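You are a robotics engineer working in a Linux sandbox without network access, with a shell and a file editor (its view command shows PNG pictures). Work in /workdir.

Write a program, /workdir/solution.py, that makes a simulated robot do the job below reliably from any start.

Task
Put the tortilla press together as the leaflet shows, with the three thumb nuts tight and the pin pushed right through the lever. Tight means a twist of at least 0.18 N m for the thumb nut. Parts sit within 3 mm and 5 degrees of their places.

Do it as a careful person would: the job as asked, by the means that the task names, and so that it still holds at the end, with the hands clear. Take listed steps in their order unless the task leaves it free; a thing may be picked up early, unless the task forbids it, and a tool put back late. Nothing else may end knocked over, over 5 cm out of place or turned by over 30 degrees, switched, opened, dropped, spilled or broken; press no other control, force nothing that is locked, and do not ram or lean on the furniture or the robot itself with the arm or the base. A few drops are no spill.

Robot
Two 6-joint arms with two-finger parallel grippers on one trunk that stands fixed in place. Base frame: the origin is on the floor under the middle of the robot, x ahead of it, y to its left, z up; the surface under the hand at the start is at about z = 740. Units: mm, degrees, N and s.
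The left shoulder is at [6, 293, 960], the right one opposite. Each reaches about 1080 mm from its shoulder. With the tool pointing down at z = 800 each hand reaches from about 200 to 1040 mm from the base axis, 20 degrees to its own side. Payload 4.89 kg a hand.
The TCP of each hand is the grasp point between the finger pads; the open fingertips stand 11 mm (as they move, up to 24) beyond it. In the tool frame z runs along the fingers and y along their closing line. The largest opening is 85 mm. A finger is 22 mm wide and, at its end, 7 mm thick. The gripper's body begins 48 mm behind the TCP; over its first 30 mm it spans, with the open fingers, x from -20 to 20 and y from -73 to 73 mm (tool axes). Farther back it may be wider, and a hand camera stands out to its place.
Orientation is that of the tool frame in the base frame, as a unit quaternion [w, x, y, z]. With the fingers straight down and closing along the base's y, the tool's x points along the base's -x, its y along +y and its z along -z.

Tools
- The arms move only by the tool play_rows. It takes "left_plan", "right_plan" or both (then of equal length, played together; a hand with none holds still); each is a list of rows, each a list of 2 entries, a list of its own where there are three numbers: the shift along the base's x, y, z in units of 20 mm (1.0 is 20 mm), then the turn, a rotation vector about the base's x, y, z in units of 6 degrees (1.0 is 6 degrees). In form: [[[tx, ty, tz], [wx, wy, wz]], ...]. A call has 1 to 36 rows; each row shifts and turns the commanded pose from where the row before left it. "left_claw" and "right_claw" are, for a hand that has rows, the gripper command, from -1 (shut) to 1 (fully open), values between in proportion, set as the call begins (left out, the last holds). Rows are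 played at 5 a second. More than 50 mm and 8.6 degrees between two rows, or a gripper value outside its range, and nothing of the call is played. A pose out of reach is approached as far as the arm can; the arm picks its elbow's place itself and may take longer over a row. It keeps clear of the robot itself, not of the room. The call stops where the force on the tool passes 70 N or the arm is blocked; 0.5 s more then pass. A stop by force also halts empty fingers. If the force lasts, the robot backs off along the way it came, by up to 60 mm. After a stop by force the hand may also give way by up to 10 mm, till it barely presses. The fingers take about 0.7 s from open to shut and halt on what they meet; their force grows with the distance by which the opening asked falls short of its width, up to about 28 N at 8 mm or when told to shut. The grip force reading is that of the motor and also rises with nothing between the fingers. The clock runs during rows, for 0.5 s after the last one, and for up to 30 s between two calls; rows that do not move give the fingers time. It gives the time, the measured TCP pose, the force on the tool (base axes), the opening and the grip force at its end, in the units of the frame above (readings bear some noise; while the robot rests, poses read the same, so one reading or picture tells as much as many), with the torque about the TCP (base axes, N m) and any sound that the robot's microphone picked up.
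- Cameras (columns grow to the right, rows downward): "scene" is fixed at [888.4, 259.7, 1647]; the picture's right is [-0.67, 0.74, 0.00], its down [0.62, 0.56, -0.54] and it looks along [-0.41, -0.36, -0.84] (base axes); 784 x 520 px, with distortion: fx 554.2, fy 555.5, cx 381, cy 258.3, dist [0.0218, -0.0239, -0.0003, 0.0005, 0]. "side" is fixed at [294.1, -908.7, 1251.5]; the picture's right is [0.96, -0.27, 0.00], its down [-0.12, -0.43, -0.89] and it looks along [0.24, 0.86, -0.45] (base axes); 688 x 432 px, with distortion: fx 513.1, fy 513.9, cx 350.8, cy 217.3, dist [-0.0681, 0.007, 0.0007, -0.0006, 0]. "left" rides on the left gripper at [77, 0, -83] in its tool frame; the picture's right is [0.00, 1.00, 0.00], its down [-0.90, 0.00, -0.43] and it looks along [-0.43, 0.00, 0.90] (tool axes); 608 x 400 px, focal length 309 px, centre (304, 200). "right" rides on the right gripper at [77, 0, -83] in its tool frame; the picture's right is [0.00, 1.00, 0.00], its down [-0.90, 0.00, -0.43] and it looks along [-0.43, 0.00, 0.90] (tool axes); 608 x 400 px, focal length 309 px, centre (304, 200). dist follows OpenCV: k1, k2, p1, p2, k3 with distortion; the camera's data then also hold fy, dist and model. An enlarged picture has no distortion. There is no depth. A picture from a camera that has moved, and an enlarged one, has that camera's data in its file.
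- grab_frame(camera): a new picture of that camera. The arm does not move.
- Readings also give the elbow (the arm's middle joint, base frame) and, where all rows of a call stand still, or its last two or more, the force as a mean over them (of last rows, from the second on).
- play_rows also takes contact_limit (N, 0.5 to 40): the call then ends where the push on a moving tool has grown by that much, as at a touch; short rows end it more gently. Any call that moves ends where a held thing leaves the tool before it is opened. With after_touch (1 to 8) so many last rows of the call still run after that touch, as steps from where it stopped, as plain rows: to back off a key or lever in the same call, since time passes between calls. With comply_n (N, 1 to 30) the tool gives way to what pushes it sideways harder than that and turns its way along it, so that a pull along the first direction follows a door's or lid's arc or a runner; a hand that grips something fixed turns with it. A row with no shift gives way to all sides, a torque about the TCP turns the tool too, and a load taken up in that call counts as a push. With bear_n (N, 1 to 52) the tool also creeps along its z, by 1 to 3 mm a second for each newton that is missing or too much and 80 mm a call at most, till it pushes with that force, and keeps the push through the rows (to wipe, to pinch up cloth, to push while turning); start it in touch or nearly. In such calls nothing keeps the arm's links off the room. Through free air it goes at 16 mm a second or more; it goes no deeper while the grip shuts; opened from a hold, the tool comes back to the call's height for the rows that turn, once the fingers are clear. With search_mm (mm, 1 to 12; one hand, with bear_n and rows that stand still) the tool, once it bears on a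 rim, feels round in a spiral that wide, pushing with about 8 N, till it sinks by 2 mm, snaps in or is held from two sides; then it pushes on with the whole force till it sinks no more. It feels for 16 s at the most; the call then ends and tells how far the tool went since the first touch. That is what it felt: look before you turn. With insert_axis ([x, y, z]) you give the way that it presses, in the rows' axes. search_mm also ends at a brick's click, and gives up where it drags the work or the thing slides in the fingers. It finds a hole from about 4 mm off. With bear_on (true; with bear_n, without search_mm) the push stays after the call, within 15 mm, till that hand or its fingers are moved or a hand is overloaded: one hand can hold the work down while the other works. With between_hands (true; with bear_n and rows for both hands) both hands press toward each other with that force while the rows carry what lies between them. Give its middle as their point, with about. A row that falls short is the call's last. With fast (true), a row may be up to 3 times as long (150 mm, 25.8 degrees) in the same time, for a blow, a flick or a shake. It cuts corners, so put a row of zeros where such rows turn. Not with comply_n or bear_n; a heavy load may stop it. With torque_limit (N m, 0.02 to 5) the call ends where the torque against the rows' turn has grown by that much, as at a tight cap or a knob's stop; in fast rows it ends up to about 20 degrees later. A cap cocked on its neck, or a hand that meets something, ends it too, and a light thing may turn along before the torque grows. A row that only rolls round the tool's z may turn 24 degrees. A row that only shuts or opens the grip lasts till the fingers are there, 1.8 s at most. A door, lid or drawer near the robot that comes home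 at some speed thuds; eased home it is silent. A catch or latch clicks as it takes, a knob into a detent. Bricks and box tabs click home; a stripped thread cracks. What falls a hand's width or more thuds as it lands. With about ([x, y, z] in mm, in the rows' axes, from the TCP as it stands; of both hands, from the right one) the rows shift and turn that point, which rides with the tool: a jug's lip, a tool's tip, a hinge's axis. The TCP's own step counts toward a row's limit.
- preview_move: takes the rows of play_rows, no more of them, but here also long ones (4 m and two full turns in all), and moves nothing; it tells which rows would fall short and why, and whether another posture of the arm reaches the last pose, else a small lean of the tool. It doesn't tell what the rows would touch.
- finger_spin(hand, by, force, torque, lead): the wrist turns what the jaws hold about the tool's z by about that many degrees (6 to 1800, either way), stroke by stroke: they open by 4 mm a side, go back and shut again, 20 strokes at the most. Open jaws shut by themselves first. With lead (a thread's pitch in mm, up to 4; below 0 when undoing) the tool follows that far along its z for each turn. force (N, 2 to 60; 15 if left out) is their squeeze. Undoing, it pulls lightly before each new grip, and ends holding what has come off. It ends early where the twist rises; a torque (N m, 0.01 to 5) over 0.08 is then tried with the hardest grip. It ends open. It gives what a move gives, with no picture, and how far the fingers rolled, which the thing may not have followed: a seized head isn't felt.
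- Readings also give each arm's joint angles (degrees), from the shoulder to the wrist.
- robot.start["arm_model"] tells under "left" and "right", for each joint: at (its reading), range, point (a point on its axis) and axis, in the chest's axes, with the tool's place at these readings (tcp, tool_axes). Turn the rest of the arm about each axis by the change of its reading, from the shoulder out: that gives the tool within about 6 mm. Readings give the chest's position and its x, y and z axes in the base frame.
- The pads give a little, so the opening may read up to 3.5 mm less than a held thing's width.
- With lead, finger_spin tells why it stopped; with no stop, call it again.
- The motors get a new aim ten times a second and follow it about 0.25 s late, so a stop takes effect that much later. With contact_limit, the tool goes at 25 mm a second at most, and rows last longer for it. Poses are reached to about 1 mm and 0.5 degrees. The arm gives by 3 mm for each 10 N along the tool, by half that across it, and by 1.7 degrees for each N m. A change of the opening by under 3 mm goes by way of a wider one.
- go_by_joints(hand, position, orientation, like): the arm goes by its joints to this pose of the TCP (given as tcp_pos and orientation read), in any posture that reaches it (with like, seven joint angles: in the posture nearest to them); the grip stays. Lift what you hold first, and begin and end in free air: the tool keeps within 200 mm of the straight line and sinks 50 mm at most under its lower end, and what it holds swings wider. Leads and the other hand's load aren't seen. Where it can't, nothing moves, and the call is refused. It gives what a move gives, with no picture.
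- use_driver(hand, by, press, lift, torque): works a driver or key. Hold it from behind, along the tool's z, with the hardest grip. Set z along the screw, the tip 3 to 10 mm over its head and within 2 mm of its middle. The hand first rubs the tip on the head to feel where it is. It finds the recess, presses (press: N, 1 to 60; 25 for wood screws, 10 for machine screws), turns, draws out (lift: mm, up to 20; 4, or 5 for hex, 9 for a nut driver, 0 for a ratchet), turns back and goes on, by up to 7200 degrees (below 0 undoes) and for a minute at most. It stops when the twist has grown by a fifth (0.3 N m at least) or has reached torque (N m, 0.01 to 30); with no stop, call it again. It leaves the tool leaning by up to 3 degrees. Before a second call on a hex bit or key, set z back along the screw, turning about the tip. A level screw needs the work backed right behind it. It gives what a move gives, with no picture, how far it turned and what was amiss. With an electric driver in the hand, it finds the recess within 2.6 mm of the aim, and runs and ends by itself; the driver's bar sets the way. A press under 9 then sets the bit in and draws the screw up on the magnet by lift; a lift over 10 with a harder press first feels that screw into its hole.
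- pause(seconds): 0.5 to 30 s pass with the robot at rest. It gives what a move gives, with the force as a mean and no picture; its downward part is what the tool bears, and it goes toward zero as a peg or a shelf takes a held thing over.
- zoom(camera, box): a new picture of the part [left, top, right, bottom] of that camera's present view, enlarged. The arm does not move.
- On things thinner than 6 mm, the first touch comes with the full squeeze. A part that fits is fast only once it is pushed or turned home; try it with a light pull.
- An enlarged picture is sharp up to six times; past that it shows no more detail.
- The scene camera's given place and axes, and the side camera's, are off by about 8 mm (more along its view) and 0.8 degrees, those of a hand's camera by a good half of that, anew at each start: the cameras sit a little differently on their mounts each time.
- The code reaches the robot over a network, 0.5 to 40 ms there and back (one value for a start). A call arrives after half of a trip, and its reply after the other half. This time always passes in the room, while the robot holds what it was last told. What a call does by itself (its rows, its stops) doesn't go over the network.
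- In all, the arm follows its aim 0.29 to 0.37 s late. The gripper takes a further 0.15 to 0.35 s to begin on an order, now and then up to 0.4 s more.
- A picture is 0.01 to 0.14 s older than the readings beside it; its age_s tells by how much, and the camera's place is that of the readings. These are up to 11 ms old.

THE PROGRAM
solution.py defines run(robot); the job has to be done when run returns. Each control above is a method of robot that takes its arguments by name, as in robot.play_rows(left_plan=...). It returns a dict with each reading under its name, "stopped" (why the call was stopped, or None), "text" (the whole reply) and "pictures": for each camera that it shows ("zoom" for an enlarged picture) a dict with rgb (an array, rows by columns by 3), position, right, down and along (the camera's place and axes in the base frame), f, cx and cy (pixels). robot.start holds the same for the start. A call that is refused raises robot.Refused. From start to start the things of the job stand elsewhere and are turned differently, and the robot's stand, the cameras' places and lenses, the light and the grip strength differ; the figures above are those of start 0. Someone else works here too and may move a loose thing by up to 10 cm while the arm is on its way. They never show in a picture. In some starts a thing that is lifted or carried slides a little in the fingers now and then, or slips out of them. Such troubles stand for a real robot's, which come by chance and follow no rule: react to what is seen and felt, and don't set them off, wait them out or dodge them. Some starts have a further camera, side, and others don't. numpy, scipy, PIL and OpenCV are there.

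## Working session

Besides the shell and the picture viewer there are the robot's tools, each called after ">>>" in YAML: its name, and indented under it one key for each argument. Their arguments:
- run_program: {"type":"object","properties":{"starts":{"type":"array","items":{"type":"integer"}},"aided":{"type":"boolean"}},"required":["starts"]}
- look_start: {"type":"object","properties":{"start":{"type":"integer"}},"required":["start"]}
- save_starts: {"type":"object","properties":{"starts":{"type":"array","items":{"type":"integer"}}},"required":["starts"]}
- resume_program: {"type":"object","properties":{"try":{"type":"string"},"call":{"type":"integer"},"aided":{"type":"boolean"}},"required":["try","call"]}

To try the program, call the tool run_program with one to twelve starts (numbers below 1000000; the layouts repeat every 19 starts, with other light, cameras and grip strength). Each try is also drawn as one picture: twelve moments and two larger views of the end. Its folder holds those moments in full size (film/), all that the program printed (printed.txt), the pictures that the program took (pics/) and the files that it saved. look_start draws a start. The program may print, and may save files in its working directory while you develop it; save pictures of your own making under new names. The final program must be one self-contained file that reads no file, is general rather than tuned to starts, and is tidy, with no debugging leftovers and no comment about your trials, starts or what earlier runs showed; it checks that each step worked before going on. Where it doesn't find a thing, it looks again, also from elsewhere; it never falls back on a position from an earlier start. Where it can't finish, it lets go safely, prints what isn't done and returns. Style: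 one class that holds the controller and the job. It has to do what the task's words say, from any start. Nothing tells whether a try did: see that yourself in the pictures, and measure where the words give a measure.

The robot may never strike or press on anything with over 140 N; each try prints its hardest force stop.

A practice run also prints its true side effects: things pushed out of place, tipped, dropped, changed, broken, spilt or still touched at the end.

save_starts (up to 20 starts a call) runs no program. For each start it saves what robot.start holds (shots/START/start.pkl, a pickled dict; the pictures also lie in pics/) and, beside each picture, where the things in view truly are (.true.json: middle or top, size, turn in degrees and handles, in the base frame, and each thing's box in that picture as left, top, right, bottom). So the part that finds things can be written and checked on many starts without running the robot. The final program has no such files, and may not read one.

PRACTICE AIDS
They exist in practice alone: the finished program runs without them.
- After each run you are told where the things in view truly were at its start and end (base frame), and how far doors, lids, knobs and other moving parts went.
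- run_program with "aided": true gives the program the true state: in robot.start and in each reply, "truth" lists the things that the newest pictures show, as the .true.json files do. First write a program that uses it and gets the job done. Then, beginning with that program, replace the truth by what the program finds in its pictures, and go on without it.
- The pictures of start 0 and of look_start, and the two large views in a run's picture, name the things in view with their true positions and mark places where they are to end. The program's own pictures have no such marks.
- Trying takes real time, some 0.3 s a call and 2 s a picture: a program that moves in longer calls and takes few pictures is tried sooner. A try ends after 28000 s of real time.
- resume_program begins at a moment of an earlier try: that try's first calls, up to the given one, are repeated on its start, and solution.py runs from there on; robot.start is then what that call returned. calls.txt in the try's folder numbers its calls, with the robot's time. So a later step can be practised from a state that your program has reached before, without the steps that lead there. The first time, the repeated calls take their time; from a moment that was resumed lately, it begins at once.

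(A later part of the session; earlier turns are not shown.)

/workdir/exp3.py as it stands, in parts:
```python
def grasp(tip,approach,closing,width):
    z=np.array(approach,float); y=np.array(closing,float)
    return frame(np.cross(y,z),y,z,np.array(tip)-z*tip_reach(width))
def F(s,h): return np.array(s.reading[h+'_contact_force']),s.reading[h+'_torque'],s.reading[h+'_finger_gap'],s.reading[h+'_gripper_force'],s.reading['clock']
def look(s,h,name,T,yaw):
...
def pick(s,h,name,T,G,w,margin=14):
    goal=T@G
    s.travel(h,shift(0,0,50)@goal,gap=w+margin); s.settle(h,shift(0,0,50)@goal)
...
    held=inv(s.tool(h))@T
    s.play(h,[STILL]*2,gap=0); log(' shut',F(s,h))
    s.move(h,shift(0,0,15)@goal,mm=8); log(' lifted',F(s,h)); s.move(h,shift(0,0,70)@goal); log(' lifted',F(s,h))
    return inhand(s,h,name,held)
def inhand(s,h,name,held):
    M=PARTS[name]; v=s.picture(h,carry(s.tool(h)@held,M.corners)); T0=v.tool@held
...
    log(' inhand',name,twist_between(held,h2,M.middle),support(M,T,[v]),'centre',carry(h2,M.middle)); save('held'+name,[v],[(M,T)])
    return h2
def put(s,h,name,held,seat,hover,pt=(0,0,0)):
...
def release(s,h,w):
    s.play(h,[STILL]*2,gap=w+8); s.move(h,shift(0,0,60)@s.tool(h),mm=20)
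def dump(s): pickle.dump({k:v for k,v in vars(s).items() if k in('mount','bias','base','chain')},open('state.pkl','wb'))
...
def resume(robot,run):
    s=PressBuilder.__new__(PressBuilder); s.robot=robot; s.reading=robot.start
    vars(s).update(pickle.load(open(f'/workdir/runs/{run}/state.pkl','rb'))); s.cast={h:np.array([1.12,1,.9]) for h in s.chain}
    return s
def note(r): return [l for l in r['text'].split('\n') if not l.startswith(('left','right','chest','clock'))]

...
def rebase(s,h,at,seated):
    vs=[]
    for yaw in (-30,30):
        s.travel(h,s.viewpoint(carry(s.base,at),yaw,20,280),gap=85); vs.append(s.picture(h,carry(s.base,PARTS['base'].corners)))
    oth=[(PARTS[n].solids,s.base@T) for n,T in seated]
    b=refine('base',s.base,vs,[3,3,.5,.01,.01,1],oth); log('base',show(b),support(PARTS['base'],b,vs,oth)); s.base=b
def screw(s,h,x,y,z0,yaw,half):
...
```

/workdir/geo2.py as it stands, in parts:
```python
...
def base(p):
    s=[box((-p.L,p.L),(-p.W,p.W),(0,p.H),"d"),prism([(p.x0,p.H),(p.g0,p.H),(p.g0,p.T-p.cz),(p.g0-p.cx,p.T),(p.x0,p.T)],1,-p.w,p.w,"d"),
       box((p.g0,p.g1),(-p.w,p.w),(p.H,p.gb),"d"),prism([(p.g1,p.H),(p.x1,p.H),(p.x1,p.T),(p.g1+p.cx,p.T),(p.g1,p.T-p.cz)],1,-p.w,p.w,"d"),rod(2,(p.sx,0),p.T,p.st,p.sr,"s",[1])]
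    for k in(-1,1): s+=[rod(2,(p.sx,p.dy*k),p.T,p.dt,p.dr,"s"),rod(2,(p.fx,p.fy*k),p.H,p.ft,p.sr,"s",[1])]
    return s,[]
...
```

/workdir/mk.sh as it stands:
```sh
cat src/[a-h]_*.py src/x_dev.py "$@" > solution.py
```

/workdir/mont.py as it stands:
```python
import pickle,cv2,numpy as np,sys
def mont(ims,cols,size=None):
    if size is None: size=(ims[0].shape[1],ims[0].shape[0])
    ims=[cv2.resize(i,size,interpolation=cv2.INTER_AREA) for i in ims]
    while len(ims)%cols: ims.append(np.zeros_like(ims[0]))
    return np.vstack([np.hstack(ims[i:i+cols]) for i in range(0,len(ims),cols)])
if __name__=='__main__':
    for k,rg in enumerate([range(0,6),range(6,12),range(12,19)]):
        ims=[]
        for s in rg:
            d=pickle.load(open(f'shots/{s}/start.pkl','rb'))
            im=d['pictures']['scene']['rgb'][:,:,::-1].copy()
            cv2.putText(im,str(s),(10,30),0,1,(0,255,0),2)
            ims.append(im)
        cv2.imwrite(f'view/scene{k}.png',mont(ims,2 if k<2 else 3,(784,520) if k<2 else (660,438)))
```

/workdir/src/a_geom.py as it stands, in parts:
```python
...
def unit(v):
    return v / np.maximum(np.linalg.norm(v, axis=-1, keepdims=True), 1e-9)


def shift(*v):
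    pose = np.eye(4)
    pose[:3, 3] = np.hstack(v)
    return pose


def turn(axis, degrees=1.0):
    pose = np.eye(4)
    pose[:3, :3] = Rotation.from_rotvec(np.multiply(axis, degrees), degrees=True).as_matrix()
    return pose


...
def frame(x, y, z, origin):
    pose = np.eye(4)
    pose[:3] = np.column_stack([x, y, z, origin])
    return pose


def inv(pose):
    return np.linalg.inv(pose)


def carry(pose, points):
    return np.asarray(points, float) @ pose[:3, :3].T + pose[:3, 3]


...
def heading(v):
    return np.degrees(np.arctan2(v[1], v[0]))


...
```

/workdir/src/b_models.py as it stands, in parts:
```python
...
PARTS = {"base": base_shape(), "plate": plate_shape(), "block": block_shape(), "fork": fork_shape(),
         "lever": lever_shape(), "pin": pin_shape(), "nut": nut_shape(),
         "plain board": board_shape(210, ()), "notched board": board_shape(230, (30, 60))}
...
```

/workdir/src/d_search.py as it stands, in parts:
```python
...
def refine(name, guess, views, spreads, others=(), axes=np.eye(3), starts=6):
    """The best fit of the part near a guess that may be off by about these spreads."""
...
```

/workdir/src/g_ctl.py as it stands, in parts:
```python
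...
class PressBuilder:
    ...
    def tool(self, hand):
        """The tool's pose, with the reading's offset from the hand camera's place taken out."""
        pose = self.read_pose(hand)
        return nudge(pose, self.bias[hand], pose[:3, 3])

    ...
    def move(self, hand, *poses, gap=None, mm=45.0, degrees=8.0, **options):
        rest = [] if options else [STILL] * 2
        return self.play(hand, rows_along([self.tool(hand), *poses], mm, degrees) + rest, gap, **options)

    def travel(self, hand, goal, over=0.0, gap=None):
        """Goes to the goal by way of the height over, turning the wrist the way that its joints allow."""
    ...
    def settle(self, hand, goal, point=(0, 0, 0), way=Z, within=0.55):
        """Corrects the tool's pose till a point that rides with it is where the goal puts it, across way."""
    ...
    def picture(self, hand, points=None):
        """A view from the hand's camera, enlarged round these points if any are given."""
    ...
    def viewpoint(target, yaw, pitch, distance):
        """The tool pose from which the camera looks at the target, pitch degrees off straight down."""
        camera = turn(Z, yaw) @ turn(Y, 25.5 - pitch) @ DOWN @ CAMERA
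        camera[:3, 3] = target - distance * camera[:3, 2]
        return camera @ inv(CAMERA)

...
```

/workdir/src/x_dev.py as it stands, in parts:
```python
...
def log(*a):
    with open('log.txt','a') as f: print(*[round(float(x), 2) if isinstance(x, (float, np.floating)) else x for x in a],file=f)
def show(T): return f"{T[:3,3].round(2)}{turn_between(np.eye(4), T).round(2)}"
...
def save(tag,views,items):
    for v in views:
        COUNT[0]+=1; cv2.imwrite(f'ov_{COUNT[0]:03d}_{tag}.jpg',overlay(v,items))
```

```bash
cd /workdir; cat src/e_arm.py src/g_ctl.py src/x_dev.py exp3.py exp3a.py exp3b.py
```

```text
# ---------------------------------------------------------------- the arms

JOINTS = (0, 1, 3, 4, 5, 6)


def arm_chain(model, chest):
    """An arm's six turning joints in the base frame, at the readings of the start."""
    pick = {key: np.array(model[key], float)[list(JOINTS)] for key in ("at", "range", "point", "axis")}
    axes = Rotation.from_matrix(np.transpose(model["tool_axes"])).as_matrix()
    return SimpleNamespace(at=pick["at"], range=pick["range"], points=carry(chest, pick["point"]),
                           axes=unit(pick["axis"] @ chest[:3, :3].T), tool=chest @ frame(*axes.T, model["tcp"]))


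def forward(chain, angles):
    """The tool's pose at these joint angles, and a point on and the axis of each joint."""
    turns = Rotation.from_rotvec(chain.axes * (angles - chain.at)[:, None], degrees=True).as_matrix()
    pose, points, axes = np.eye(4), [], []
    for rotation, point, axis in zip(turns, chain.points, chain.axes):
        points.append(carry(pose, point))
        axes.append(pose[:3, :3] @ axis)
        pose = pose @ frame(*rotation.T, point - rotation @ point)
    return pose @ chain.tool, np.array(points), np.array(axes)


def joints_for(chain, goal):
    """Joint angles, in the start's posture, that reach the goal well within their ranges; else None."""
    angles = chain.at.copy()
    spin = turn_between(chain.tool, goal)[2]
    angles[5] += spin * chain.axes[5, 2]
    for _ in range(40):
        pose, points, axes = forward(chain, angles)
        miss = twist_between(pose, goal, np.zeros(3))
        if np.abs(miss).max() < 0.05:
            angles[5] = wrap(angles[5])
            room = min((angles - chain.range[:, 0]).min(), (chain.range[:, 1] - angles).min())
            return angles if room > 6 and angles[2] > 20 and 25 < angles[4] < 155 else None
        step = np.linalg.lstsq(np.vstack([np.radians(np.cross(axes, pose[:3, 3] - points)).T, axes.T]), miss)[0]
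        angles += step / max(1.0, np.abs(step).max() / 25)
    return None


def rows_along(poses, mm=45.0, degrees=8.0):
    """The rows of play_rows that lead through these poses."""
    rows = []
    for a, b in zip(poses, poses[1:]):
        way, spin = b[:3, 3] - a[:3, 3], turn_between(a, b)
        count = int(max(1, np.ceil(np.linalg.norm(way) / mm), np.ceil(np.linalg.norm(spin) / degrees)))
        rows += [[(way / count / 20).tolist(), (spin / count / 6).tolist()]] * count
    return rows


STILL = [[0, 0, 0], [0, 0, 0]]


class PressBuilder:
    def __init__(self, robot):
        self.robot = robot
        self.reading = robot.start
        chest = frame(*np.array(robot.start["chest axes"]), robot.start["chest position"])
        self.chain = {hand: arm_chain(robot.start["arm_model"][hand], chest) for hand in ("left", "right")}
        self.mount = {hand: np.eye(4) for hand in self.chain}
        self.bias = {hand: np.zeros(6) for hand in self.chain}
        self.cast = {hand: grey_cast(robot.start['pictures'][hand]['rgb']) if hand in robot.start['pictures'] else np.array([1.1,1,.9]) for hand in self.chain}
        self.table = 740.0

    # ------------------------------------------------------------ readings and moves

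    def read_pose(self, hand):
        w, x, y, z = self.reading[hand + "_orientation"]
        return frame(*Rotation.from_quat([x, y, z, w]).as_matrix().T, self.reading[hand + "_tcp_pos"])

    def tool(self, hand):
        """The tool's pose, with the reading's offset from the hand camera's place taken out."""
        pose = self.read_pose(hand)
        return nudge(pose, self.bias[hand], pose[:3, 3])

    def gap(self, hand):
        return self.reading[hand + "_finger_gap"]

    def play(self, hand, rows, gap=None, **options):
        """Plays rows for one hand; gap is the opening to ask for. Tells why it stopped early, if it did."""
        if gap is not None:
            options[hand + "_claw"] = float(np.clip(gap / 42.5 - 1, -1, 1))
        for first in range(0, len(rows), 36):
            self.reading = self.robot.play_rows(**{hand + "_plan": rows[first:first + 36]}, **options)
            if self.reading["stopped"]:
                break
        return self.reading["stopped"]

    def move(self, hand, *poses, gap=None, mm=45.0, degrees=8.0, **options):
        rest = [] if options else [STILL] * 2
        return self.play(hand, rows_along([self.tool(hand), *poses], mm, degrees) + rest, gap, **options)

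    def travel(self, hand, goal, over=0.0, gap=None):
        """Goes to the goal by way of the height over, turning the wrist the way that its joints allow."""
        here, chain = self.tool(hand), self.chain[hand]
        start = np.array(self.reading[hand + "_joint angles"])[list(JOINTS)]
        end = joints_for(chain, goal)
        level = max(over, min(here[2, 3], goal[2, 3]))
        a, b = (shift(0, 0, max(0, level - pose[2, 3])) @ pose for pose in (here, goal))
        path = [a] if a[2, 3] > here[2, 3] + 1 else []
        parts = int(np.abs(end - start).max() // 60) + 1
        for share in np.arange(1, parts) / parts:
            between = forward(chain, start + share * (end - start))[0]
            between[:3, 3] = a[:3, 3] + share * (b[:3, 3] - a[:3, 3])
            path.append(between)
        path += [b, goal] if b[2, 3] > goal[2, 3] + 1 else [goal]
        return self.move(hand, *path, gap=gap)

    def settle(self, hand, goal, point=(0, 0, 0), way=Z, within=0.55):
        """Corrects the tool's pose till a point that rides with it is where the goal puts it, across way."""
        for attempt in range(5):
            miss = twist_between(self.tool(hand), goal, point)
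            miss[:3] -= way * (miss[:3] @ way)
            log('  settle', miss)
            if np.linalg.norm(miss[:3]) < within + 0.05 * attempt and np.abs(miss[3:]).max() < 0.47:
                break
            miss[3:] *= np.abs(miss[3:]) > 0.3
            self.move(hand, nudge(self.tool(hand), 0.7 * miss, carry(self.tool(hand), point)))

    # ------------------------------------------------------------ looking

    def picture(self, hand, points=None):
        """A view from the hand's camera, enlarged round these points if any are given."""
        box = None
        if points is not None:
            lens = self.robot.start["pictures"][hand] if 'pictures' in self.robot.start and hand in self.robot.start["pictures"] else dict(f=308.7)
            size = np.array([608, 400])
            whole = SimpleNamespace(pose=self.tool(hand) @ CAMERA @ self.mount[hand], f=lens["f"], centre=size / 2)
            pixels = np.clip(project(whole, points), 0, size)
            share = max(((np.ptp(pixels, axis=0) + 30) / size).max(), 0.2)
            if share < 0.85:
                corner = np.clip((pixels.min(0) + pixels.max(0) - share * size) / 2, 0, size * (1 - share))
                box = [int(v) for v in (*corner, *(corner + share * size))]
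        reply = self.robot.zoom(camera=hand, box=box) if box else self.robot.grab_frame(camera=hand)
        view = make_view(reply["pictures"]["zoom" if box else hand], self.mount[hand])
        view.tool = view.told @ inv(CAMERA)
        view.blockers = [(hand_shape(round(self.gap(hand))).in_view, view.tool)]
        self.bias[hand] = twist_between(self.read_pose(hand), view.tool, np.zeros(3))
        view.cast = self.cast[hand]
        return study(view)

    @staticmethod
    def viewpoint(target, yaw, pitch, distance):
        """The tool pose from which the camera looks at the target, pitch degrees off straight down."""
        camera = turn(Z, yaw) @ turn(Y, 25.5 - pitch) @ DOWN @ CAMERA
        camera[:3, 3] = target - distance * camera[:3, 2]
        return camera @ inv(CAMERA)

    def calibrate(self, hand):
        views, middle = [], carry(self.base, (0, 0, 30))
        side = 1 if hand == "right" else -1
        for yaw, pitch, distance in ((0, 15, 330), (80, 40, 300), (50, 10, 250), (0, 40, 260), (-50, 10, 250), (-80, 30, 300)):
            self.travel(hand, self.viewpoint(middle, side * yaw, pitch, distance), gap=85)
            views.append(self.picture(hand, carry(self.base, PARTS["base"].corners)))
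        self.base, self.mount[hand] = fit_mount(self.base, views)
        log('calibrated', hand, show(self.base), show(self.mount[hand]), support(PARTS["base"], self.base, views))

    def park(self, hand):
        side = 1 if hand == "left" else -1
        self.travel(hand, shift(480, 480 * side, 1050) @ DOWN, over=950, gap=85)

import pickle, os
np.set_printoptions(suppress=True, precision=2, linewidth=160)
def log(*a):
    with open('log.txt','a') as f: print(*[round(float(x), 2) if isinstance(x, (float, np.floating)) else x for x in a],file=f)
def show(T): return f"{T[:3,3].round(2)}{turn_between(np.eye(4), T).round(2)}"
def overlay(view,items,k=1):
    im=np.ascontiguousarray(np.clip(view.rgb[:,:,::-1],0,255).astype(np.uint8))
    for m,T in items:
        p,t,l=visible_edges(m,carry(inv(T),view.pose[:3,3]))
        for u in project(view,carry(T,p)):
            if abs(u).max()<5000: cv2.circle(im,(int(round(u[0]*16)),int(round(u[1]*16))),12,(0,255,0),-1,cv2.LINE_AA,4)
    return im
COUNT=[0]
def save(tag,views,items):
    for v in views:
        COUNT[0]+=1; cv2.imwrite(f'ov_{COUNT[0]:03d}_{tag}.jpg',overlay(v,items))

def grasp(tip,approach,closing,width):
    z=np.array(approach,float); y=np.array(closing,float)
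    return frame(np.cross(y,z),y,z,np.array(tip)-z*tip_reach(width))
def F(s,h): return np.array(s.reading[h+'_contact_force']),s.reading[h+'_torque'],s.reading[h+'_finger_gap'],s.reading[h+'_gripper_force'],s.reading['clock']
def look(s,h,name,T,yaw):
    M=PARTS[name]; vs=[]
    for dy,pitch in ((-25,25),(25,25)):
        s.travel(h,s.viewpoint(carry(T,M.middle),yaw+dy,pitch,260),over=930,gap=85)
        vs.append(s.picture(h,carry(T,M.corners)))
    c=[fit(M,T@turn(Z,a),vs,(6,4,3,2,1.5,1,1),stiffness([10,10,5,2,2,5])) for a in ((0,10,20) if name=='nut' else (0,))]
    T2=max(c,key=lambda t:support(M,t,vs))
    log('look',name,show(T2),support(M,T2,vs)); save(name,vs,[(M,T2)])
    return T2
def pick(s,h,name,T,G,w,margin=14):
    goal=T@G
    s.travel(h,shift(0,0,50)@goal,gap=w+margin); s.settle(h,shift(0,0,50)@goal)
    s.move(h,shift(0,0,goal[2,3]-s.tool(h)[2,3])@s.tool(h),mm=15); s.settle(h,goal); log(' at grasp',twist_between(s.tool(h),goal,np.zeros(3)),F(s,h))
    held=inv(s.tool(h))@T
    s.play(h,[STILL]*2,gap=0); log(' shut',F(s,h))
    s.move(h,shift(0,0,15)@goal,mm=8); log(' lifted',F(s,h)); s.move(h,shift(0,0,70)@goal); log(' lifted',F(s,h))
    return inhand(s,h,name,held)
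def inhand(s,h,name,held):
    M=PARTS[name]; v=s.picture(h,carry(s.tool(h)@held,M.corners)); T0=v.tool@held
    T=refine(name,T0,[v],[4,.5,4,.5,6,.7] if name!='nut' else [3,.5,3,.5,5,5],axes=v.tool[:3,:3]); h2=inv(v.tool)@T
    log(' inhand',name,twist_between(held,h2,M.middle),support(M,T,[v]),'centre',carry(h2,M.middle)); save('held'+name,[v],[(M,T)])
    return h2
def put(s,h,name,held,seat,hover,pt=(0,0,0)):
    goal=s.base@seat@inv(held)
    s.travel(h,shift(0,0,hover+10)@goal,over=goal[2,3]+hover+40)
    held=inhand(s,h,name,held); goal=s.base@seat@inv(held)
    s.move(h,shift(0,0,hover)@goal); s.settle(h,shift(0,0,hover)@goal,carry(held,pt))
    v=s.picture(h); save('hover'+name,[v],[(PARTS[name],v.tool@held),(PARTS['base'],s.base)])
    here=s.tool(h); r=s.move(h,shift(0,0,-hover-3)@here,mm=1.5,contact_limit=6)
    log(' down',r and r[:20],twist_between(goal,s.tool(h),np.zeros(3)),F(s,h))
    return goal
def release(s,h,w):
    s.play(h,[STILL]*2,gap=w+8); s.move(h,shift(0,0,60)@s.tool(h),mm=20)
def dump(s): pickle.dump({k:v for k,v in vars(s).items() if k in('mount','bias','base','chain')},open('state.pkl','wb'))
def nutseat(s,held,x,y,z,yaw):
    seat=shift(x,y,z); g=s.base@seat@inv(held)
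    return seat@turn(Z,yaw-heading(-g[:3,0]))
def resume(robot,run):
    s=PressBuilder.__new__(PressBuilder); s.robot=robot; s.reading=robot.start
    vars(s).update(pickle.load(open(f'/workdir/runs/{run}/state.pkl','rb'))); s.cast={h:np.array([1.12,1,.9]) for h in s.chain}
    return s
def note(r): return [l for l in r['text'].split('\n') if not l.startswith(('left','right','chest','clock'))]

def st(s,h,tag): T=inv(s.base)@s.tool(h); log(tag,T[:3,3],round(heading(-T[:3,0]),1),*F(s,h),[x[:60] for x in note(s.reading)])
def rebase(s,h,at,seated):
    vs=[]
    for yaw in (-30,30):
        s.travel(h,s.viewpoint(carry(s.base,at),yaw,20,280),gap=85); vs.append(s.picture(h,carry(s.base,PARTS['base'].corners)))
    oth=[(PARTS[n].solids,s.base@T) for n,T in seated]
    b=refine('base',s.base,vs,[3,3,.5,.01,.01,1],oth); log('base',show(b),support(PARTS['base'],b,vs,oth)); s.base=b
def screw(s,h,x,y,z0,yaw,half):
    s.play(h,[STILL]*8,bear_n=4); st(s,h,'bear')
    here=s.tool(h); z=(inv(s.base)@here)[2,3]
    def at(a,dz): return s.base@shift(x,y,z+dz)@turn(Z,yaw+a)@DOWN
    s.play(h,[STILL]+rows_along([s.tool(h),at(half,0)],degrees=20)+[STILL]*2,gap=36)
    for k in range(40):
        r=s.play(h,[STILL]+[[[0,0,-2*half/360/20/7],[0,0,-2*half/42]]]*7,gap=0,torque_limit=0.1)
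        if k%6==0 or r: st(s,h,f'turn{k}')
        s.play(h,[STILL]+rows_along([s.tool(h),at(half,-(k+1)*2*half/360)],degrees=20)+[STILL]*2,gap=36)
        if r:
            s.reading=s.robot.finger_spin(hand=h,by=50,lead=1.0,torque=.3,force=60); st(s,h,'spin')
            if s.reading['stopped']: break
            s.move(h,at(half,-(k+1)*2*half/360),degrees=20)
    v=s.picture(h,carry(s.base,[(x-15,y-25,z-35),(x+15,y+25,z)]))
    T=refine('nut',s.base@shift(x,y,z-26),[v],[.5,.5,4,.3,.3,10]); log('   nut',(inv(s.base)@T)[:3,3],merit('nut',T,[v]))
    s.move(h,shift(0,0,90)@s.tool(h))
def run(robot):
    s=PressBuilder(robot)
    s.base=shift(493,16,740)@turn(Z,-1)
    s.park('right'); s.calibrate('left'); dump(s)
    h='left'
    T=look(s,h,'plate',shift(447,253,748)@turn(Z,2)@shift(-18.5,0,0),-60)
    held=pick(s,h,'plate',T,grasp((12.6,0,24),-Z,X,30),30)
    put(s,h,'plate',held,shift(-11.85,0,25),20); release(s,h,30)
    T=look(s,h,'block',shift(609,258,754)@turn(Z,2),-60)
    held=pick(s,h,'block',T,grasp((0,0,-4),-Z,X,55),55)
    put(s,h,'block',held,shift(104.05,0,46.8),29); release(s,h,55)
    s.park(h); h='right'; s.calibrate('right'); dump(s)
    T=look(s,h,'nut',shift(424,-234,756.5),0)
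    T=shift(T[:3,3])@turn(Z,(heading(T[:3,0])+15)%30-15)
    held=pick(s,h,'nut',T,grasp((0,0,-4),-Z,Y,27),27)
    put(s,h,'nut',held,shift(114.5,0,74.7),4)
    s.picture(h,carry(s.base,[(100,-25,55),(130,25,90)]))
    for k in range(3):
        r=robot.finger_spin(hand=h,by=360,force=15,lead=1.0,torque=0.25); s.reading=r
        log('spin',r['text'].split('\n')[0][:400],[l for l in r['text'].split('\n') if 'left' not in l and 'right' not in l and 'chest' not in l],show(inv(s.base)@s.tool(h)),F(s,h))
        s.picture(h,carry(s.base,[(100,-25,55),(130,25,90)]))
def run(robot):
    s=resume(robot,'013_start21'); h='right'
    s.move(h,shift(0,0,100)@s.tool(h))
    seated=[('plate',shift(-11.85,0,25)),('block',shift(104.05,0,46.8))]
    rebase(s,h,(-60,0,30),seated)
    T=look(s,h,'fork',shift(616,-195,748),30)
    held=pick(s,h,'fork',T,grasp((0,0,48),-Z,Y,48),48)
    put(s,h,'fork',held,shift(-111,0,25),28); release(s,h,48)
    seated.append(('fork',shift(-111,0,25)))
    for p,y in (((494,-115),60.2),((358,-204),-60.2)):
        rebase(s,h,(-60,0,30),seated)
        T=look(s,h,'nut',shift(*p,756.5),0)
        T=shift(T[:3,3])@turn(Z,(heading(T[:3,0])+15)%30-15)
        held=pick(s,h,'nut',T,grasp((0,0,-6),-Z,Y,27),27)
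        yaw=-90 if y>0 else 90
        put(s,h,'nut',held,shift(-111,y,58.2-3)@turn(Z,yaw),7)
        screw(s,h,-111,y,58.2,yaw,35)
    dump(s)
```

```bash
cd /workdir; ls runs; sed -n 165,182p runs/018_start21/calls.txt | cut -c1-150; ls runs/018_start21 runs/013_start21; cat dv.py m.py o.py t9.py; ls shots/2; cat shots/2/pics/*scene*.true.json | head -80
```

```text
002_start5
003_start1
004_start1
005_start1
006_start3
007_start1
008_start1
009_start19
010_start20
010_start21
010_start22
010_start23
010_start24
010_start25
010_start26
010_start27
010_start28
011_start29
011_start30
011_start31
011_start32
011_start33
011_start34
011_start35
011_start36
011_start37
012_start21
013_start21
014_start21
015_start21
016_start21
017_start21
018_start21
165 419.8 s play_rows
166 419.8 s zoom
167 421.1 s play_rows
168 422.4 s play_rows
169 423.6 s play_rows
170 424.8 s play_rows
171 426.1 s play_rows
172 427.3 s play_rows
173 427.3 s grab_frame
174 432.2 s play_rows
175 433.4 s play_rows
176 435.1 s play_rows
177 436.9 s play_rows
178 436.9 s zoom
179 439.6 s play_rows
180 439.6 s zoom
181 442.5 s play_rows
182 442.5 s zoom
runs/013_start21:
calls.txt
film
film.png
log.txt
ov_001_plate.jpg
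ov_002_plate.jpg
ov_003_heldplate.jpg
ov_004_heldplate.jpg
ov_005_hoverplate.jpg
ov_006_block.jpg
ov_007_block.jpg
ov_008_heldblock.jpg
ov_009_heldblock.jpg
ov_010_hoverblock.jpg
ov_011_nut.jpg
ov_012_nut.jpg
ov_013_heldnut.jpg
ov_014_heldnut.jpg
ov_015_hovernut.jpg
pics
printed.txt
solution.py
state.pkl

runs/018_start21:
calls.txt
film
film.png
log.txt
ov_001_fork.jpg
ov_002_fork.jpg
ov_003_heldfork.jpg
ov_004_heldfork.jpg
ov_005_hoverfork.jpg
ov_006_nut.jpg
ov_007_nut.jpg
ov_008_heldnut.jpg
ov_009_heldnut.jpg
ov_010_hovernut.jpg
ov_011_nut.jpg
ov_012_nut.jpg
ov_013_heldnut.jpg
ov_014_heldnut.jpg
ov_015_hovernut.jpg
pics
printed.txt
solution.py
state.pkl
import os; os.environ["OMP_NUM_THREADS"]=os.environ["OPENBLAS_NUM_THREADS"]="1"
import glob,json,pickle,sys,time
for f in sorted(glob.glob('/workdir/src/[a-f]_*.py')): exec(compile(open(f).read(),f,'exec'))
np.set_printoptions(suppress=True,precision=2,linewidth=160)
from mont import mont
def loadpic(run,i,cam='*'):
    f=glob.glob(f'/workdir/runs/{run}*/pics/{i:03d}_{cam}.json')[0]
    p=json.load(open(f)); p['rgb']=cv2.imread(f[:-4]+'png')[:,:,::-1]; return p
def overlay(view,items,k=1):
    im=np.ascontiguousarray(np.clip(view.rgb[:,:,::-1],0,255).astype(np.uint8))
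    if k!=1: im=cv2.resize(im,None,fx=k,fy=k,interpolation=cv2.INTER_CUBIC)
    for m,T in items:
        p,t,l=visible_edges(m,carry(inv(T),view.pose[:3,3]))
        for u in (project(view,carry(T,p))+.5)*k-.5:
            if abs(u).max()<5000: cv2.circle(im,(int(round(u[0]*16)),int(round(u[1]*16))),12,(0,255,0),-1,cv2.LINE_AA,4)
    return im
NAMES={'tortilla press base':'base','pressing plate':'plate','hinge block':'block','lever fork':'fork','press lever':'lever','lever pin':'pin','thumb nut':'nut'}
def data(k): return pickle.load(open(f'/workdir/data/{k}.pkl','rb'))
def hview(r,mount=np.eye(4)):
    v=make_view(r['pic'],mount); v.tool=v.told@inv(CAMERA); v.blockers=[(hand_shape(round(r['gap'])).in_view,v.tool)]; return v
def survey(k,calibrated=True):
    d=data(k); cal=pickle.load(open('/workdir/cal0.pkl','rb')); vs=[]
    for h in ('right','left'):
        R=[r for r in d['rec'] if r['kind']=='survey' and r['hand']==h]; cast=grey_cast(R[1]['pic']['rgb'])
        for r in R:
            v=hview(r,cal[k,h][2] if calibrated else np.eye(4)); v.cast=cast; vs.append(study(v))
    return vs,d['truth'],cal[k,'right'][1]
import cv2,sys,glob
from mont import mont
run=glob.glob(f'runs/{sys.argv[1]}*')[0]; cols=int(sys.argv[2]); sc=float(sys.argv[3])
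ims=[]
for i in sys.argv[4:]:
    for f in sorted(glob.glob(f'{run}/pics/{int(i):03d}_*.png')):
        im=cv2.imread(f); cv2.putText(im,i,(4,16),0,0.5,(0,255,0),1); ims.append(im)
cv2.imwrite('view/a.png',mont(ims,cols,(int(608*sc),int(400*sc))))
import cv2,sys,glob
from mont import mont
run=sorted(glob.glob(f'runs/{sys.argv[1]}*'))[0]; cols=int(sys.argv[2]); sc=float(sys.argv[3])
ims=[]
for i in sys.argv[4:]:
    for f in sorted(glob.glob(f'{run}/ov_{int(i):03d}_*.jpg')):
        im=cv2.imread(f); cv2.putText(im,f.split('ov_')[-1][:-4],(4,16),0,0.6,(255,255,0),2); ims.append(im)
cv2.imwrite('view/a.png',mont(ims,cols,(int(608*sc),int(400*sc))))
from dv import *
NAMES.update({'plain parts board':'plain board','notched parts board':'notched board'})
names=sys.argv[1].split(',')
for k in (map(int,sys.argv[2].split(',')) if len(sys.argv)>2 else range(19)):
    vs,truth,base=survey(k); line=f'{k:2d}'
    g=np.mgrid[280:960:4,-560:520:4].reshape(2,-1).T.astype(float)
    for name in names:
        t0=time.time(); M=PARTS[name]
        pl=np.vstack([np.c_[g,np.full(len(g),z)] for z in ((740,) if name=='base' or 'board' in name else (740,748))])
        if name!='base': pl=pl[depth_in(PARTS['base'].solids[:1],carry(inv(base),pl*[1,1,0]+750*Z))<0]
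        R=search(name,vs,pl,count=3 if name=='nut' else 1)
        tr=[t for t in truth if NAMES.get(t['name'])==name]
        def err(T):
            c=carry(T,M.corners); c=(c.min(0)+c.max(0))/2 if name=='xx' else carry(T,M.middle)
            return min(np.linalg.norm(c-t['centre']) for t in tr)
        good=[];bad=[]
        for m,T in R:
            if err(T)<6 and not any(np.linalg.norm(T[:3,3]-G[:3,3])<15 for _,G in good): good.append((m,T))
            elif err(T)>=15: bad.append(m)
        ok=len(good)==len(tr) and good[-1][0]>max(bad+[0]) and err(R[0][1])<6
        line+=f" | {name[:5]} {'' if ok else 'FAIL'} "+' '.join(f'{m:.2f}(e{err(T):.0f},t{lean(T[:3,2]):.0f})' for m,T in good)+f' /{max(bad+[0]):.2f} {time.time()-t0:.1f}s'
    print(line,flush=True)
pics
start.pkl
{"time_s": 0.0, "things": [{"name": "tortilla press base", "centre": [493.0, 16.0, 773.0], "size": [170.0, 265.0, 67.0], "yaw": -91.0, "tilt": 0, "foot_top_z": [740.0, 807.0], "box": [308, 208, 468, 302]}, {"name": "pressing plate", "centre": [447.0, 253.0, 774.0], "size": [152.0, 187.0, 53.0], "yaw": -88.0, "tilt": 0, "foot_top_z": [748.0, 801.0], "box": [323, 312, 453, 410]}, {"name": "hinge block", "centre": [609.0, 258.0, 754.0], "size": [96.0, 55.0, 12.0], "yaw": -88.0, "tilt": 0, "foot_top_z": [748.0, 760.0], "box": [268, 320, 316, 376]}, {"name": "lever fork", "centre": [616.0, -195.0, 788.0], "size": [152.0, 34.0, 80.0], "yaw": -90.0, "tilt": 0, "foot_top_z": [748.0, 828.0], "box": [335, 137, 367, 199]}, {"name": "press lever", "centre": [548.0, -396.0, 751.0], "size": [22.0, 246.0, 22.0], "yaw": -100.0, "tilt": 0, "foot_top_z": [740.0, 762.0], "box": [354, 106, 456, 139]}, {"name": "lever pin", "centre": [540.0, -183.0, 766.0], "size": [19.0, 19.0, 78.0], "yaw": -180.0, "tilt": 90, "foot_top_z":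 [754.0, 777.0], "box": [381, 161, 394, 189]}, {"name": "thumb nut", "centre": [494.0, -115.0, 756.0], "size": [28.0, 28.0, 17.0], "yaw": 7.0, "tilt": 0, "foot_top_z": [748.0, 765.0], "box": [395, 197, 410, 211]}, {"name": "thumb nut", "centre": [424.0, -234.0, 756.0], "size": [28.0, 28.0, 17.0], "yaw": -105.0, "tilt": 0, "foot_top_z": [748.0, 765.0], "box": [439, 164, 453, 177]}, {"name": "thumb nut", "centre": [358.0, -204.0, 756.0], "size": [28.0, 28.0, 17.0], "yaw": -85.0, "tilt": 0, "foot_top_z": [748.0, 765.0], "box": [470, 177, 484, 190]}, {"name": "notched parts board", "centre": [501.0, -220.0, 753.0], "size": [230.0, 320.0, 27.0], "yaw": -90.0, "tilt": 0, "foot_top_z": [740.0, 767.0], "box": [320, 133, 491, 223]}, {"name": "plain parts board", "centre": [494.0, 254.0, 744.0], "size": [210.0, 320.0, 8.0], "yaw": -88.0, "tilt": 0, "foot_top_z": [740.0, 748.0], "box": [249, 299, 466, 431]}, {"name": "press leaflet", "centre": [817.0, -36.0, 873.0], "size": [420.0, 193.0, 265.0], "yaw": -99.0, "tilt": 0, "foot_top_z": [740.0, 1005.0], "box": [108, 36, 322, 306]}]}
```

```bash
cd /workdir; python3 - <<'E'
s=open('exp3.py').read()
s=s.replace("s.travel(h,shift(0,0,hover+10)@goal,over=goal[2,3]+hover+40)","s.travel(h,shift(0,0,hover+10)@goal,over=max(goal[2,3]+hover+40,905))")
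s=s.replace("""    held=inhand(s,h,name,held); goal=s.base@seat@inv(held)
""","""    held=inhand(s,h,name,held); goal=s.base@seat@inv(held)
""")
s=s.replace("h2=inv(v.tool)@T\n","h2=inv(v.tool)@T\n    if name=='nut': h2[:3,:3]=held[:3,:3]\n")
s=s.replace("s.travel(h,shift(0,0,50)@goal,gap=w+margin)","s.travel(h,shift(0,0,50)@goal,over=900,gap=w+margin)")
open('exp3.py','w').write(s)
E
cat > exp3b.py <<'E'
def run(robot):
    s=resume(robot,'013_start21'); h='right'
    s.base=shift(485.8,16.1,740.5)@turn(Z,-1.15)
    seated=[('plate',shift(-11.85,0,25)),('block',shift(104.05,0,46.8)),('fork',shift(-111,0,25))]
    for p,y in (((494,-115),60.2),((358,-204),-60.2)):
        rebase(s,h,(-60,0,30),seated)
        T=look(s,h,'nut',shift(*p,756.5),0)
        T=shift(T[:3,3])@turn(Z,(heading(T[:3,0])+15)%30-15)
        held=pick(s,h,'nut',T,grasp((0,0,-6),-Z,Y,27),27)
        yaw=-90 if y>0 else 90
        put(s,h,'nut',held,shift(-111,y,58.2-3)@turn(Z,yaw),7)
        screw(s,h,-111,y,58.2,yaw,35)
    rebase(s,h,(-60,0,30),seated)
    dump(s)
    T=look(s,h,'lever',shift(548,-396,751)@turn(Z,-10),0)
    held=pick(s,h,'lever',T,grasp((-5,0,-7),-Z,Y,22),22)
    put(s,h,'lever',held,shift(1,0,89),32,(-112,0,0)); release(s,h,22)
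    vs=[]
    for yaw,p in ((60,45),(90,50),(30,30)):
        s.travel(h,s.viewpoint(carry(s.base,(-80,0,80)),yaw,p,240),over=950,gap=85); vs.append(s.picture(h,carry(s.base,[(-130,-30,60),(0,30,105)])))
    T=refine('lever',s.base@shift(1,0,89),vs,[2,2,2,1,1,1],[(PARTS[n].solids,s.base@T) for n,T in seated]); log('lever',show(inv(s.base)@T),carry(inv(s.base)@T,(-112,0,0)))
    save('lever',vs,[(PARTS['lever'],T),(PARTS['fork'],s.base@seated[2][1])])
    dump(s)
E
sh mk.sh exp3.py exp3b.py
```

```text
(no output)
```

>>> resume_program:
  try: "018_start21"
  call: 176

```text
start 21: the program ran to its end; ended at 952 s after 217 calls; force stops 0; side effects: none; picture: runs/019_start21/film.png
truly, at the start (base frame, mm): tortilla press base middle [493.0, 16.0, 773.0], turned -91.0 degrees; pressing plate middle [447.0, 253.0, 774.0], turned -88.0 degrees; hinge block middle [609.0, 258.0, 754.0], turned -88.0 degrees; lever fork middle [616.0, -195.0, 788.0], turned -90.0 degrees; press lever middle [548.0, -396.0, 751.0], turned -100.0 degrees; lever pin middle [540.0, -183.0, 766.0], turned -180.0 degrees; thumb nut middle [494.0, -115.0, 756.0], turned 7.0 degrees; thumb nut middle [424.0, -234.0, 756.0], turned -105.0 degrees; thumb nut middle [358.0, -204.0, 756.0], turned -85.0 degrees; plain parts board middle [494.0, 254.0, 744.0], turned -88.0 degrees; press leaflet middle [817.0, -36.0, 873.0], turned -99.0 degrees; notched parts board middle [501.0, -220.0, 753.0], turned -90.0 degrees
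truly, at the end (base frame, mm): tortilla press base middle [489.0, 17.0, 773.0], turned -91.0 degrees; pressing plate middle [495.0, 15.0, 791.0], turned -91.0 degrees; hinge block middle [592.0, 15.0, 787.0], turned -91.0 degrees; lever fork middle [379.0, 19.0, 805.0], turned -91.0 degrees; press lever middle [488.0, 17.0, 829.0], turned -91.0 degrees; lever pin middle [540.0, -183.0, 766.0], turned -180.0 degrees; thumb nut middle [379.0, 79.0, 785.0], turned -117.0 degrees; thumb nut middle [602.0, 15.0, 801.0], turned -151.0 degrees; thumb nut middle [377.0, -41.0, 785.0], turned -30.0 degrees; notched parts board middle [501.0, -220.0, 753.0], turned -90.0 degrees; plain parts board middle [494.0, 254.0, 744.0], turned -88.0 degrees
```

```bash
cd /workdir; grep -v settle runs/019_start21/log.txt | cut -c1-220; ls runs/019_start21; tail -3 runs/019_start21/calls.txt; python3 o.py 019 3 0.8 $(seq 17 25)
```

```text
base [487.52  16.1  742.15][ 0.   -0.   -1.13] 0.61
look nut [ 493.2  -114.99  756.87][0.85 1.9  6.72] 0.81
 at grasp [ 0.24  0.41 -1.5  -0.07 -0.18 -0.  ] (array([ 0.4, -0.4,  0.3]), [0.02, 0.02, 0.0], 40.6, 0.2, 452.4)
 shut (array([-0.7,  0. ,  0.5]), [0.01, 0.03, -0.01], 28.0, 39.5, 453.8)
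 lifted (array([ 0.9, -0.6, -0.5]), [0.01, -0.02, 0.0], 28.0, 39.8, 455.3)
 lifted (array([-0.1, -0.3, -1.3]), [0.0, 0.0, 0.01], 28.0, 39.5, 456.7)
 inhand nut [-0.5  -0.07 -0.23  0.    0.    0.  ] 0.79 centre [-0.84  0.27 19.23]
 inhand nut [ 0.18  0.02 -0.24  0.    0.    0.  ] 0.81 centre [-0.66  0.29 19.  ]
 down None [-0.24 -0.03 -1.26  0.07 -0.12 -0.17] (array([-0.1,  0.5,  0.9]), [0.01, 0.0, -0.04], 28.0, 39.2, 468.0)
bear [-111.86   60.67   69.03] -90.2 [-4.7 -3.5  4.3] [-0.03, -0.07, 0.0] 28.0 39.5 470.2 []
turn0 [-112.24   59.66   67.53] -124.6 [-7.1 -0.9  3.8] [-0.1, 0.18, 0.02] 28.1 40.1 475.6 []
turn6 [-109.77   61.11   68.53] -124.9 [-2.2  4.5 -0.2] [0.01, -0.04, 0.0] 27.9 39.7 513.3 []
turn12 [-110.84   59.79   66.63] -124.9 [2.9 2.6 0. ] [-0.19, -0.33, 0.05] 27.9 40.4 545.3 []
turn18 [-111.24   59.78   66.03] -125.4 [ 4.9 -1.4  2.6] [0.01, 0.07, 0.02] 28.2 40.5 577.7 []
turn23 [-111.16   60.48   63.93] -115.7 [-0.9  0.7 -0.4] [-0.02, -0.2, -0.02] 27.8 39.7 606.0 ['stopped in row 8 (right hand): the torque grew by the amount']
spin [-111.83   59.17   64.73] -104.5 [ 0.5 -0.1 -0.3] [-0.03, 0.0, 0.0] 41.9 0.0 615.2 ['fingers rolled: 50.0', 'strokes: 1']
turn24 [-111.63   59.27   64.43] -125.1 [-1.7 -4.9  1.2] [0.0, 0.0, 0.03] 26.8 39.5 619.6 []
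turn30 [-110.96   60.39   63.23] -78.6 [1.9 0.3 2.2] [-0.02, 0.02, -0.08] 26.6 39.7 652.0 ['stopped in row 4 (right hand): the torque grew by the amount']
spin [-111.04   59.79   64.53] -70.9 [ 0.  -0.3 -0.6] [-0.01, 0.01, 0.01] 41.2 0.1 668.1 ['fingers rolled: 8.0', 'strokes: 2', 'stopped: the twist at the wrist rose to the torque asked for']
   nut [-110.89   59.77   43.83] 0.78
base [488.04  16.1  741.72][-0.   -0.   -1.16] 0.6
look nut [ 357.   -203.96  757.08][-0.07  2.33  4.6 ] 0.82
 at grasp [-0.25 -0.62  0.58 -0.09  0.18  0.19] (array([-0.3,  0.8,  0. ]), [0.01, 0.01, 0.0], 40.9, 0.1, 690.8)
 shut (array([ 0.6, -0.3,  0.7]), [-0.02, -0.03, 0.01], 27.9, 40.2, 692.2)
 lifted (array([ 0.4,  0.4, -0.5]), [-0.02, 0.01, -0.01], 27.9, 39.7, 693.6)
 lifted (array([ 0.9, -0.5, -0.3]), [0.0, 0.0, 0.0], 27.9, 40.2, 695.1)
 inhand nut [-0.69  0.72  0.31  0.    0.    0.  ] 0.81 centre [-0.34  0.1  17.69]
 inhand nut [ 0.14  0.26 -0.22  0.    0.    0.  ] 0.81 centre [-0.2   0.36 17.48]
 down stopped in row 6 (ri [-0.1   1.01  2.62 -0.03 -0.14  0.3 ] (array([-0.9,  0.5,  0. ]), [0.01, 0.03, 0.01], 27.9, 39.3, 704.0)
bear [-110.44  -59.44   75.3 ] 90.1 [-5.2  1.3  4.3] [0.05, 0.07, 0.01] 27.9 39.9 706.2 []
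turn0 [-112.31  -60.98   72.9 ] 55.2 [-6.3  2.6  0.3] [0.05, 0.26, 0.02] 28.0 39.6 711.5 []
turn6 [-109.73  -59.73   74.4 ] 55.2 [ 2.7  1.  -0.1] [0.06, -0.17, 0.03] 27.3 39.8 745.8 []
turn12 [-111.13  -60.15   72.  ] 55.0 [ 9.6  1.7 -0.1] [-0.05, -0.23, 0.04] 27.1 40.0 779.4 []
turn18 [-111.32  -60.46   71.1 ] 54.8 [3.9 1.7 0.1] [0.03, -0.02, 0.04] 27.2 39.7 813.0 []
turn24 [-111.33  -60.16   70.6 ] 55.0 [-2.7 -5.1  1.2] [0.02, 0.28, 0.02] 26.8 39.9 845.6 []
turn30 [-111.32  -60.36   68.9 ] 55.0 [-9.  -5.6  0.8] [-0.06, 0.1, 0.02] 28.1 39.9 879.9 []
turn31 [-110.5   -61.34   69.8 ] 103.0 [-0.8 -0.8 -0.3] [-0.04, 0.03, -0.05] 26.8 40.0 885.1 ['stopped in row 4 (right hand): the torque grew by the amount']
spin [-111.05  -59.05   68.3 ] 104.1 [ 0.3  0.5 -0.2] [0.0, 0.01, -0.03] 41.3 0.1 901.8 ['fingers rolled: 9.0', 'strokes: 2', 'stopped: the twist at the wrist rose to the torque asked for']
   nut [-111.09  -59.     44.02] 0.77
base [487.49  16.25 740.97][-0.   -0.   -1.22] 0.68
look lever [ 546.8  -395.97  752.01][ 0.21 -0.18 -9.86] 0.87
 at grasp [ 0.45 -0.29 -1.91  0.05  0.15 -0.02] (array([ 0. , -0.3,  0.3]), [0.01, -0.02, 0.01], 36.3, 0.0, 923.8)
 shut (array([ 0.4, -0.3,  0.7]), [-0.01, -0.01, -0.01], 21.9, 39.4, 925.4)
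 lifted (array([-0.3,  0.6, -0.2]), [0.0, 0.0, -0.01], 21.9, 40.2, 926.9)
 lifted (array([-0.2,  0.4, -0.3]), [0.02, 0.0, 0.01], 21.9, 40.0, 928.3)
 inhand lever [ 2.41  0.32 -1.29  0.07 -1.21 -0.02] 0.84 centre [-3.28  0.12 17.89]
 inhand lever [-1.61 -0.01 -0.04 -0.02  1.2   0.07] 0.82 centre [-4.89  0.11 17.85]
 down stopped in row 18 (r [-0.88  0.19 11.6   0.21  0.34  0.27] (array([ 0.1, -0.1, -0.3]), [-0.03, -0.01, 0.02], 21.9, 40.1, 940.4)
lever [-1.02  0.31 88.57][ 0.49 -0.02 -0.34] [-113.02    0.96   88.54]
calls.txt
film
film.png
log.txt
ov_001_nut.jpg
ov_002_nut.jpg
ov_003_heldnut.jpg
ov_004_heldnut.jpg
ov_005_hovernut.jpg
ov_006_nut.jpg
ov_007_nut.jpg
ov_008_heldnut.jpg
ov_009_heldnut.jpg
ov_010_hovernut.jpg
ov_011_lever.jpg
ov_012_lever.jpg
ov_013_heldlever.jpg
ov_014_heldlever.jpg
ov_015_hoverlever.jpg
ov_016_lever.jpg
ov_017_lever.jpg
ov_018_lever.jpg
pics
printed.txt
solution.py
state.pkl
391 949.0 s zoom
392 952.1 s play_rows
393 952.1 s zoom
```

View /workdir/view/a.png

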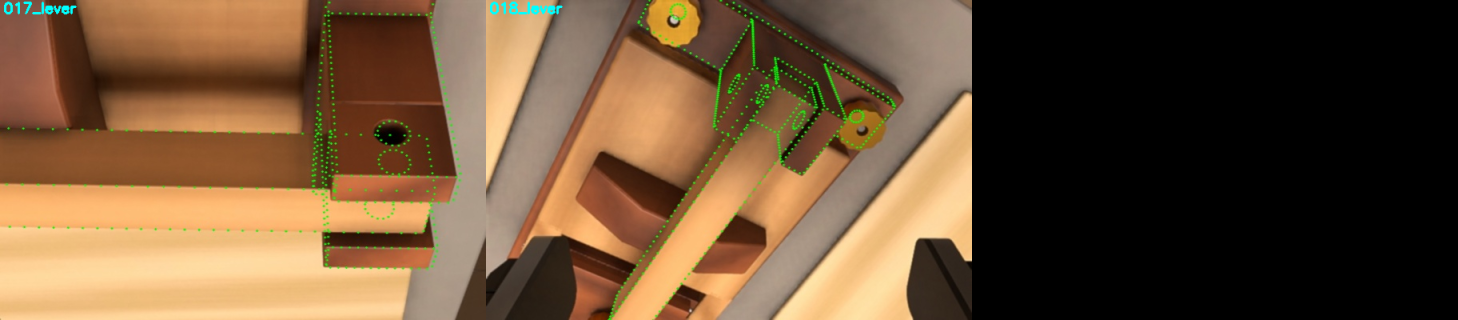

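```bash
cd /workdir; cat > exp3b.py <<'E'
def run(robot):
    s=resume(robot,'019_start21'); h='right'
    seated=[('plate',shift(-11.85,0,25)),('block',shift(104.05,0,46.8)),('fork',shift(-111,0,25)),('lever',shift(-1,0,88.6))]
    T=look(s,h,'pin',shift(540,-183,766)@turn(Z,90)@shift(-19.5,0,0),0)
    T=frame(T[:3,0],unit(np.cross(Z,T[:3,0])),np.cross(T[:3,0],unit(np.cross(Z,T[:3,0]))),T[:3,3]); log('pin',show(T))
    G=grasp((-13.5,0,-8),-Z,Y,19)
    held=pick(s,h,'pin',T,G,19)
    def unroll(held):
        x=held[:3,0]; y=unit(np.cross(-Z,x)); return frame(x,y,np.cross(x,y),held[:3,3])
    held=unroll(held)
    seat=shift(-111,-24,89.3)@turn(Z,90)
    def goal(d): return s.base@seat@shift(-d,0,0)@inv(held)
    s.travel(h,goal(66),over=920)
    held=unroll(inhand(s,h,'pin',held)); 
    axis=(s.base@seat)[:3,0]
    s.move(h,goal(63)); s.settle(h,goal(63),carry(held,(55,0,0)),way=axis)
    v=s.picture(h); save('hoverpin',[v],[(PARTS['pin'],v.tool@held),(PARTS['fork'],s.base@seated[2][1])])
    dump(s); pickle.dump(held,open('held.pkl','wb'))
    for k in range(14):
        r=s.move(h,shift(axis*5)@s.tool(h),mm=1.7,contact_limit=12)
        log('push',(inv(s.base@seat)@s.tool(h)@held)[:3,3],r and r[:30],*F(s,h),note(s.reading))
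        if k%4==3: v=s.picture(h); save('pushpin',[v],[(PARTS['pin'],v.tool@held),(PARTS['fork'],s.base@seated[2][1])])
    v=s.picture(h); save('pushpin',[v],[(PARTS['pin'],v.tool@held),(PARTS['fork'],s.base@seated[2][1])])
E
sh mk.sh exp3.py exp3b.py
```

```text
(no output)
```

>>> resume_program:
  try: "019_start21"
  call: 393

```text
start 21: the program ran to its end; ended at 997 s after 37 calls; force stops 0; side effects: press pin is still touched; picture: runs/020_start21/film.png
truly, at the start (base frame, mm): tortilla press base middle [493.0, 16.0, 773.0], turned -91.0 degrees; pressing plate middle [447.0, 253.0, 774.0], turned -88.0 degrees; hinge block middle [609.0, 258.0, 754.0], turned -88.0 degrees; lever fork middle [616.0, -195.0, 788.0], turned -90.0 degrees; press lever middle [548.0, -396.0, 751.0], turned -100.0 degrees; lever pin middle [540.0, -183.0, 766.0], turned -180.0 degrees; thumb nut middle [494.0, -115.0, 756.0], turned 7.0 degrees; thumb nut middle [424.0, -234.0, 756.0], turned -105.0 degrees; thumb nut middle [358.0, -204.0, 756.0], turned -85.0 degrees; plain parts board middle [494.0, 254.0, 744.0], turned -88.0 degrees; press leaflet middle [817.0, -36.0, 873.0], turned -99.0 degrees; notched parts board middle [501.0, -220.0, 753.0], turned -90.0 degrees
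truly, at the end (base frame, mm): tortilla press base middle [487.0, 19.0, 773.0], turned -92.0 degrees; pressing plate middle [493.0, 17.0, 791.0], turned -92.0 degrees; hinge block middle [591.0, 16.0, 787.0], turned -92.0 degrees; lever fork middle [377.0, 24.0, 805.0], turned -92.0 degrees; press lever middle [489.0, 18.0, 829.0], turned -92.0 degrees; lever pin middle [377.0, 19.0, 829.0], turned 175.0 degrees; thumb nut middle [379.0, 83.0, 785.0], turned -119.0 degrees; thumb nut middle [601.0, 14.0, 801.0], turned -152.0 degrees; thumb nut middle [375.0, -37.0, 785.0], turned -31.0 degrees; notched parts board middle [501.0, -220.0, 753.0], turned -90.0 degrees; plain parts board middle [494.0, 254.0, 744.0], turned -88.0 degrees; press leaflet middle [817.0, -36.0, 873.0], turned -99.0 degrees
```

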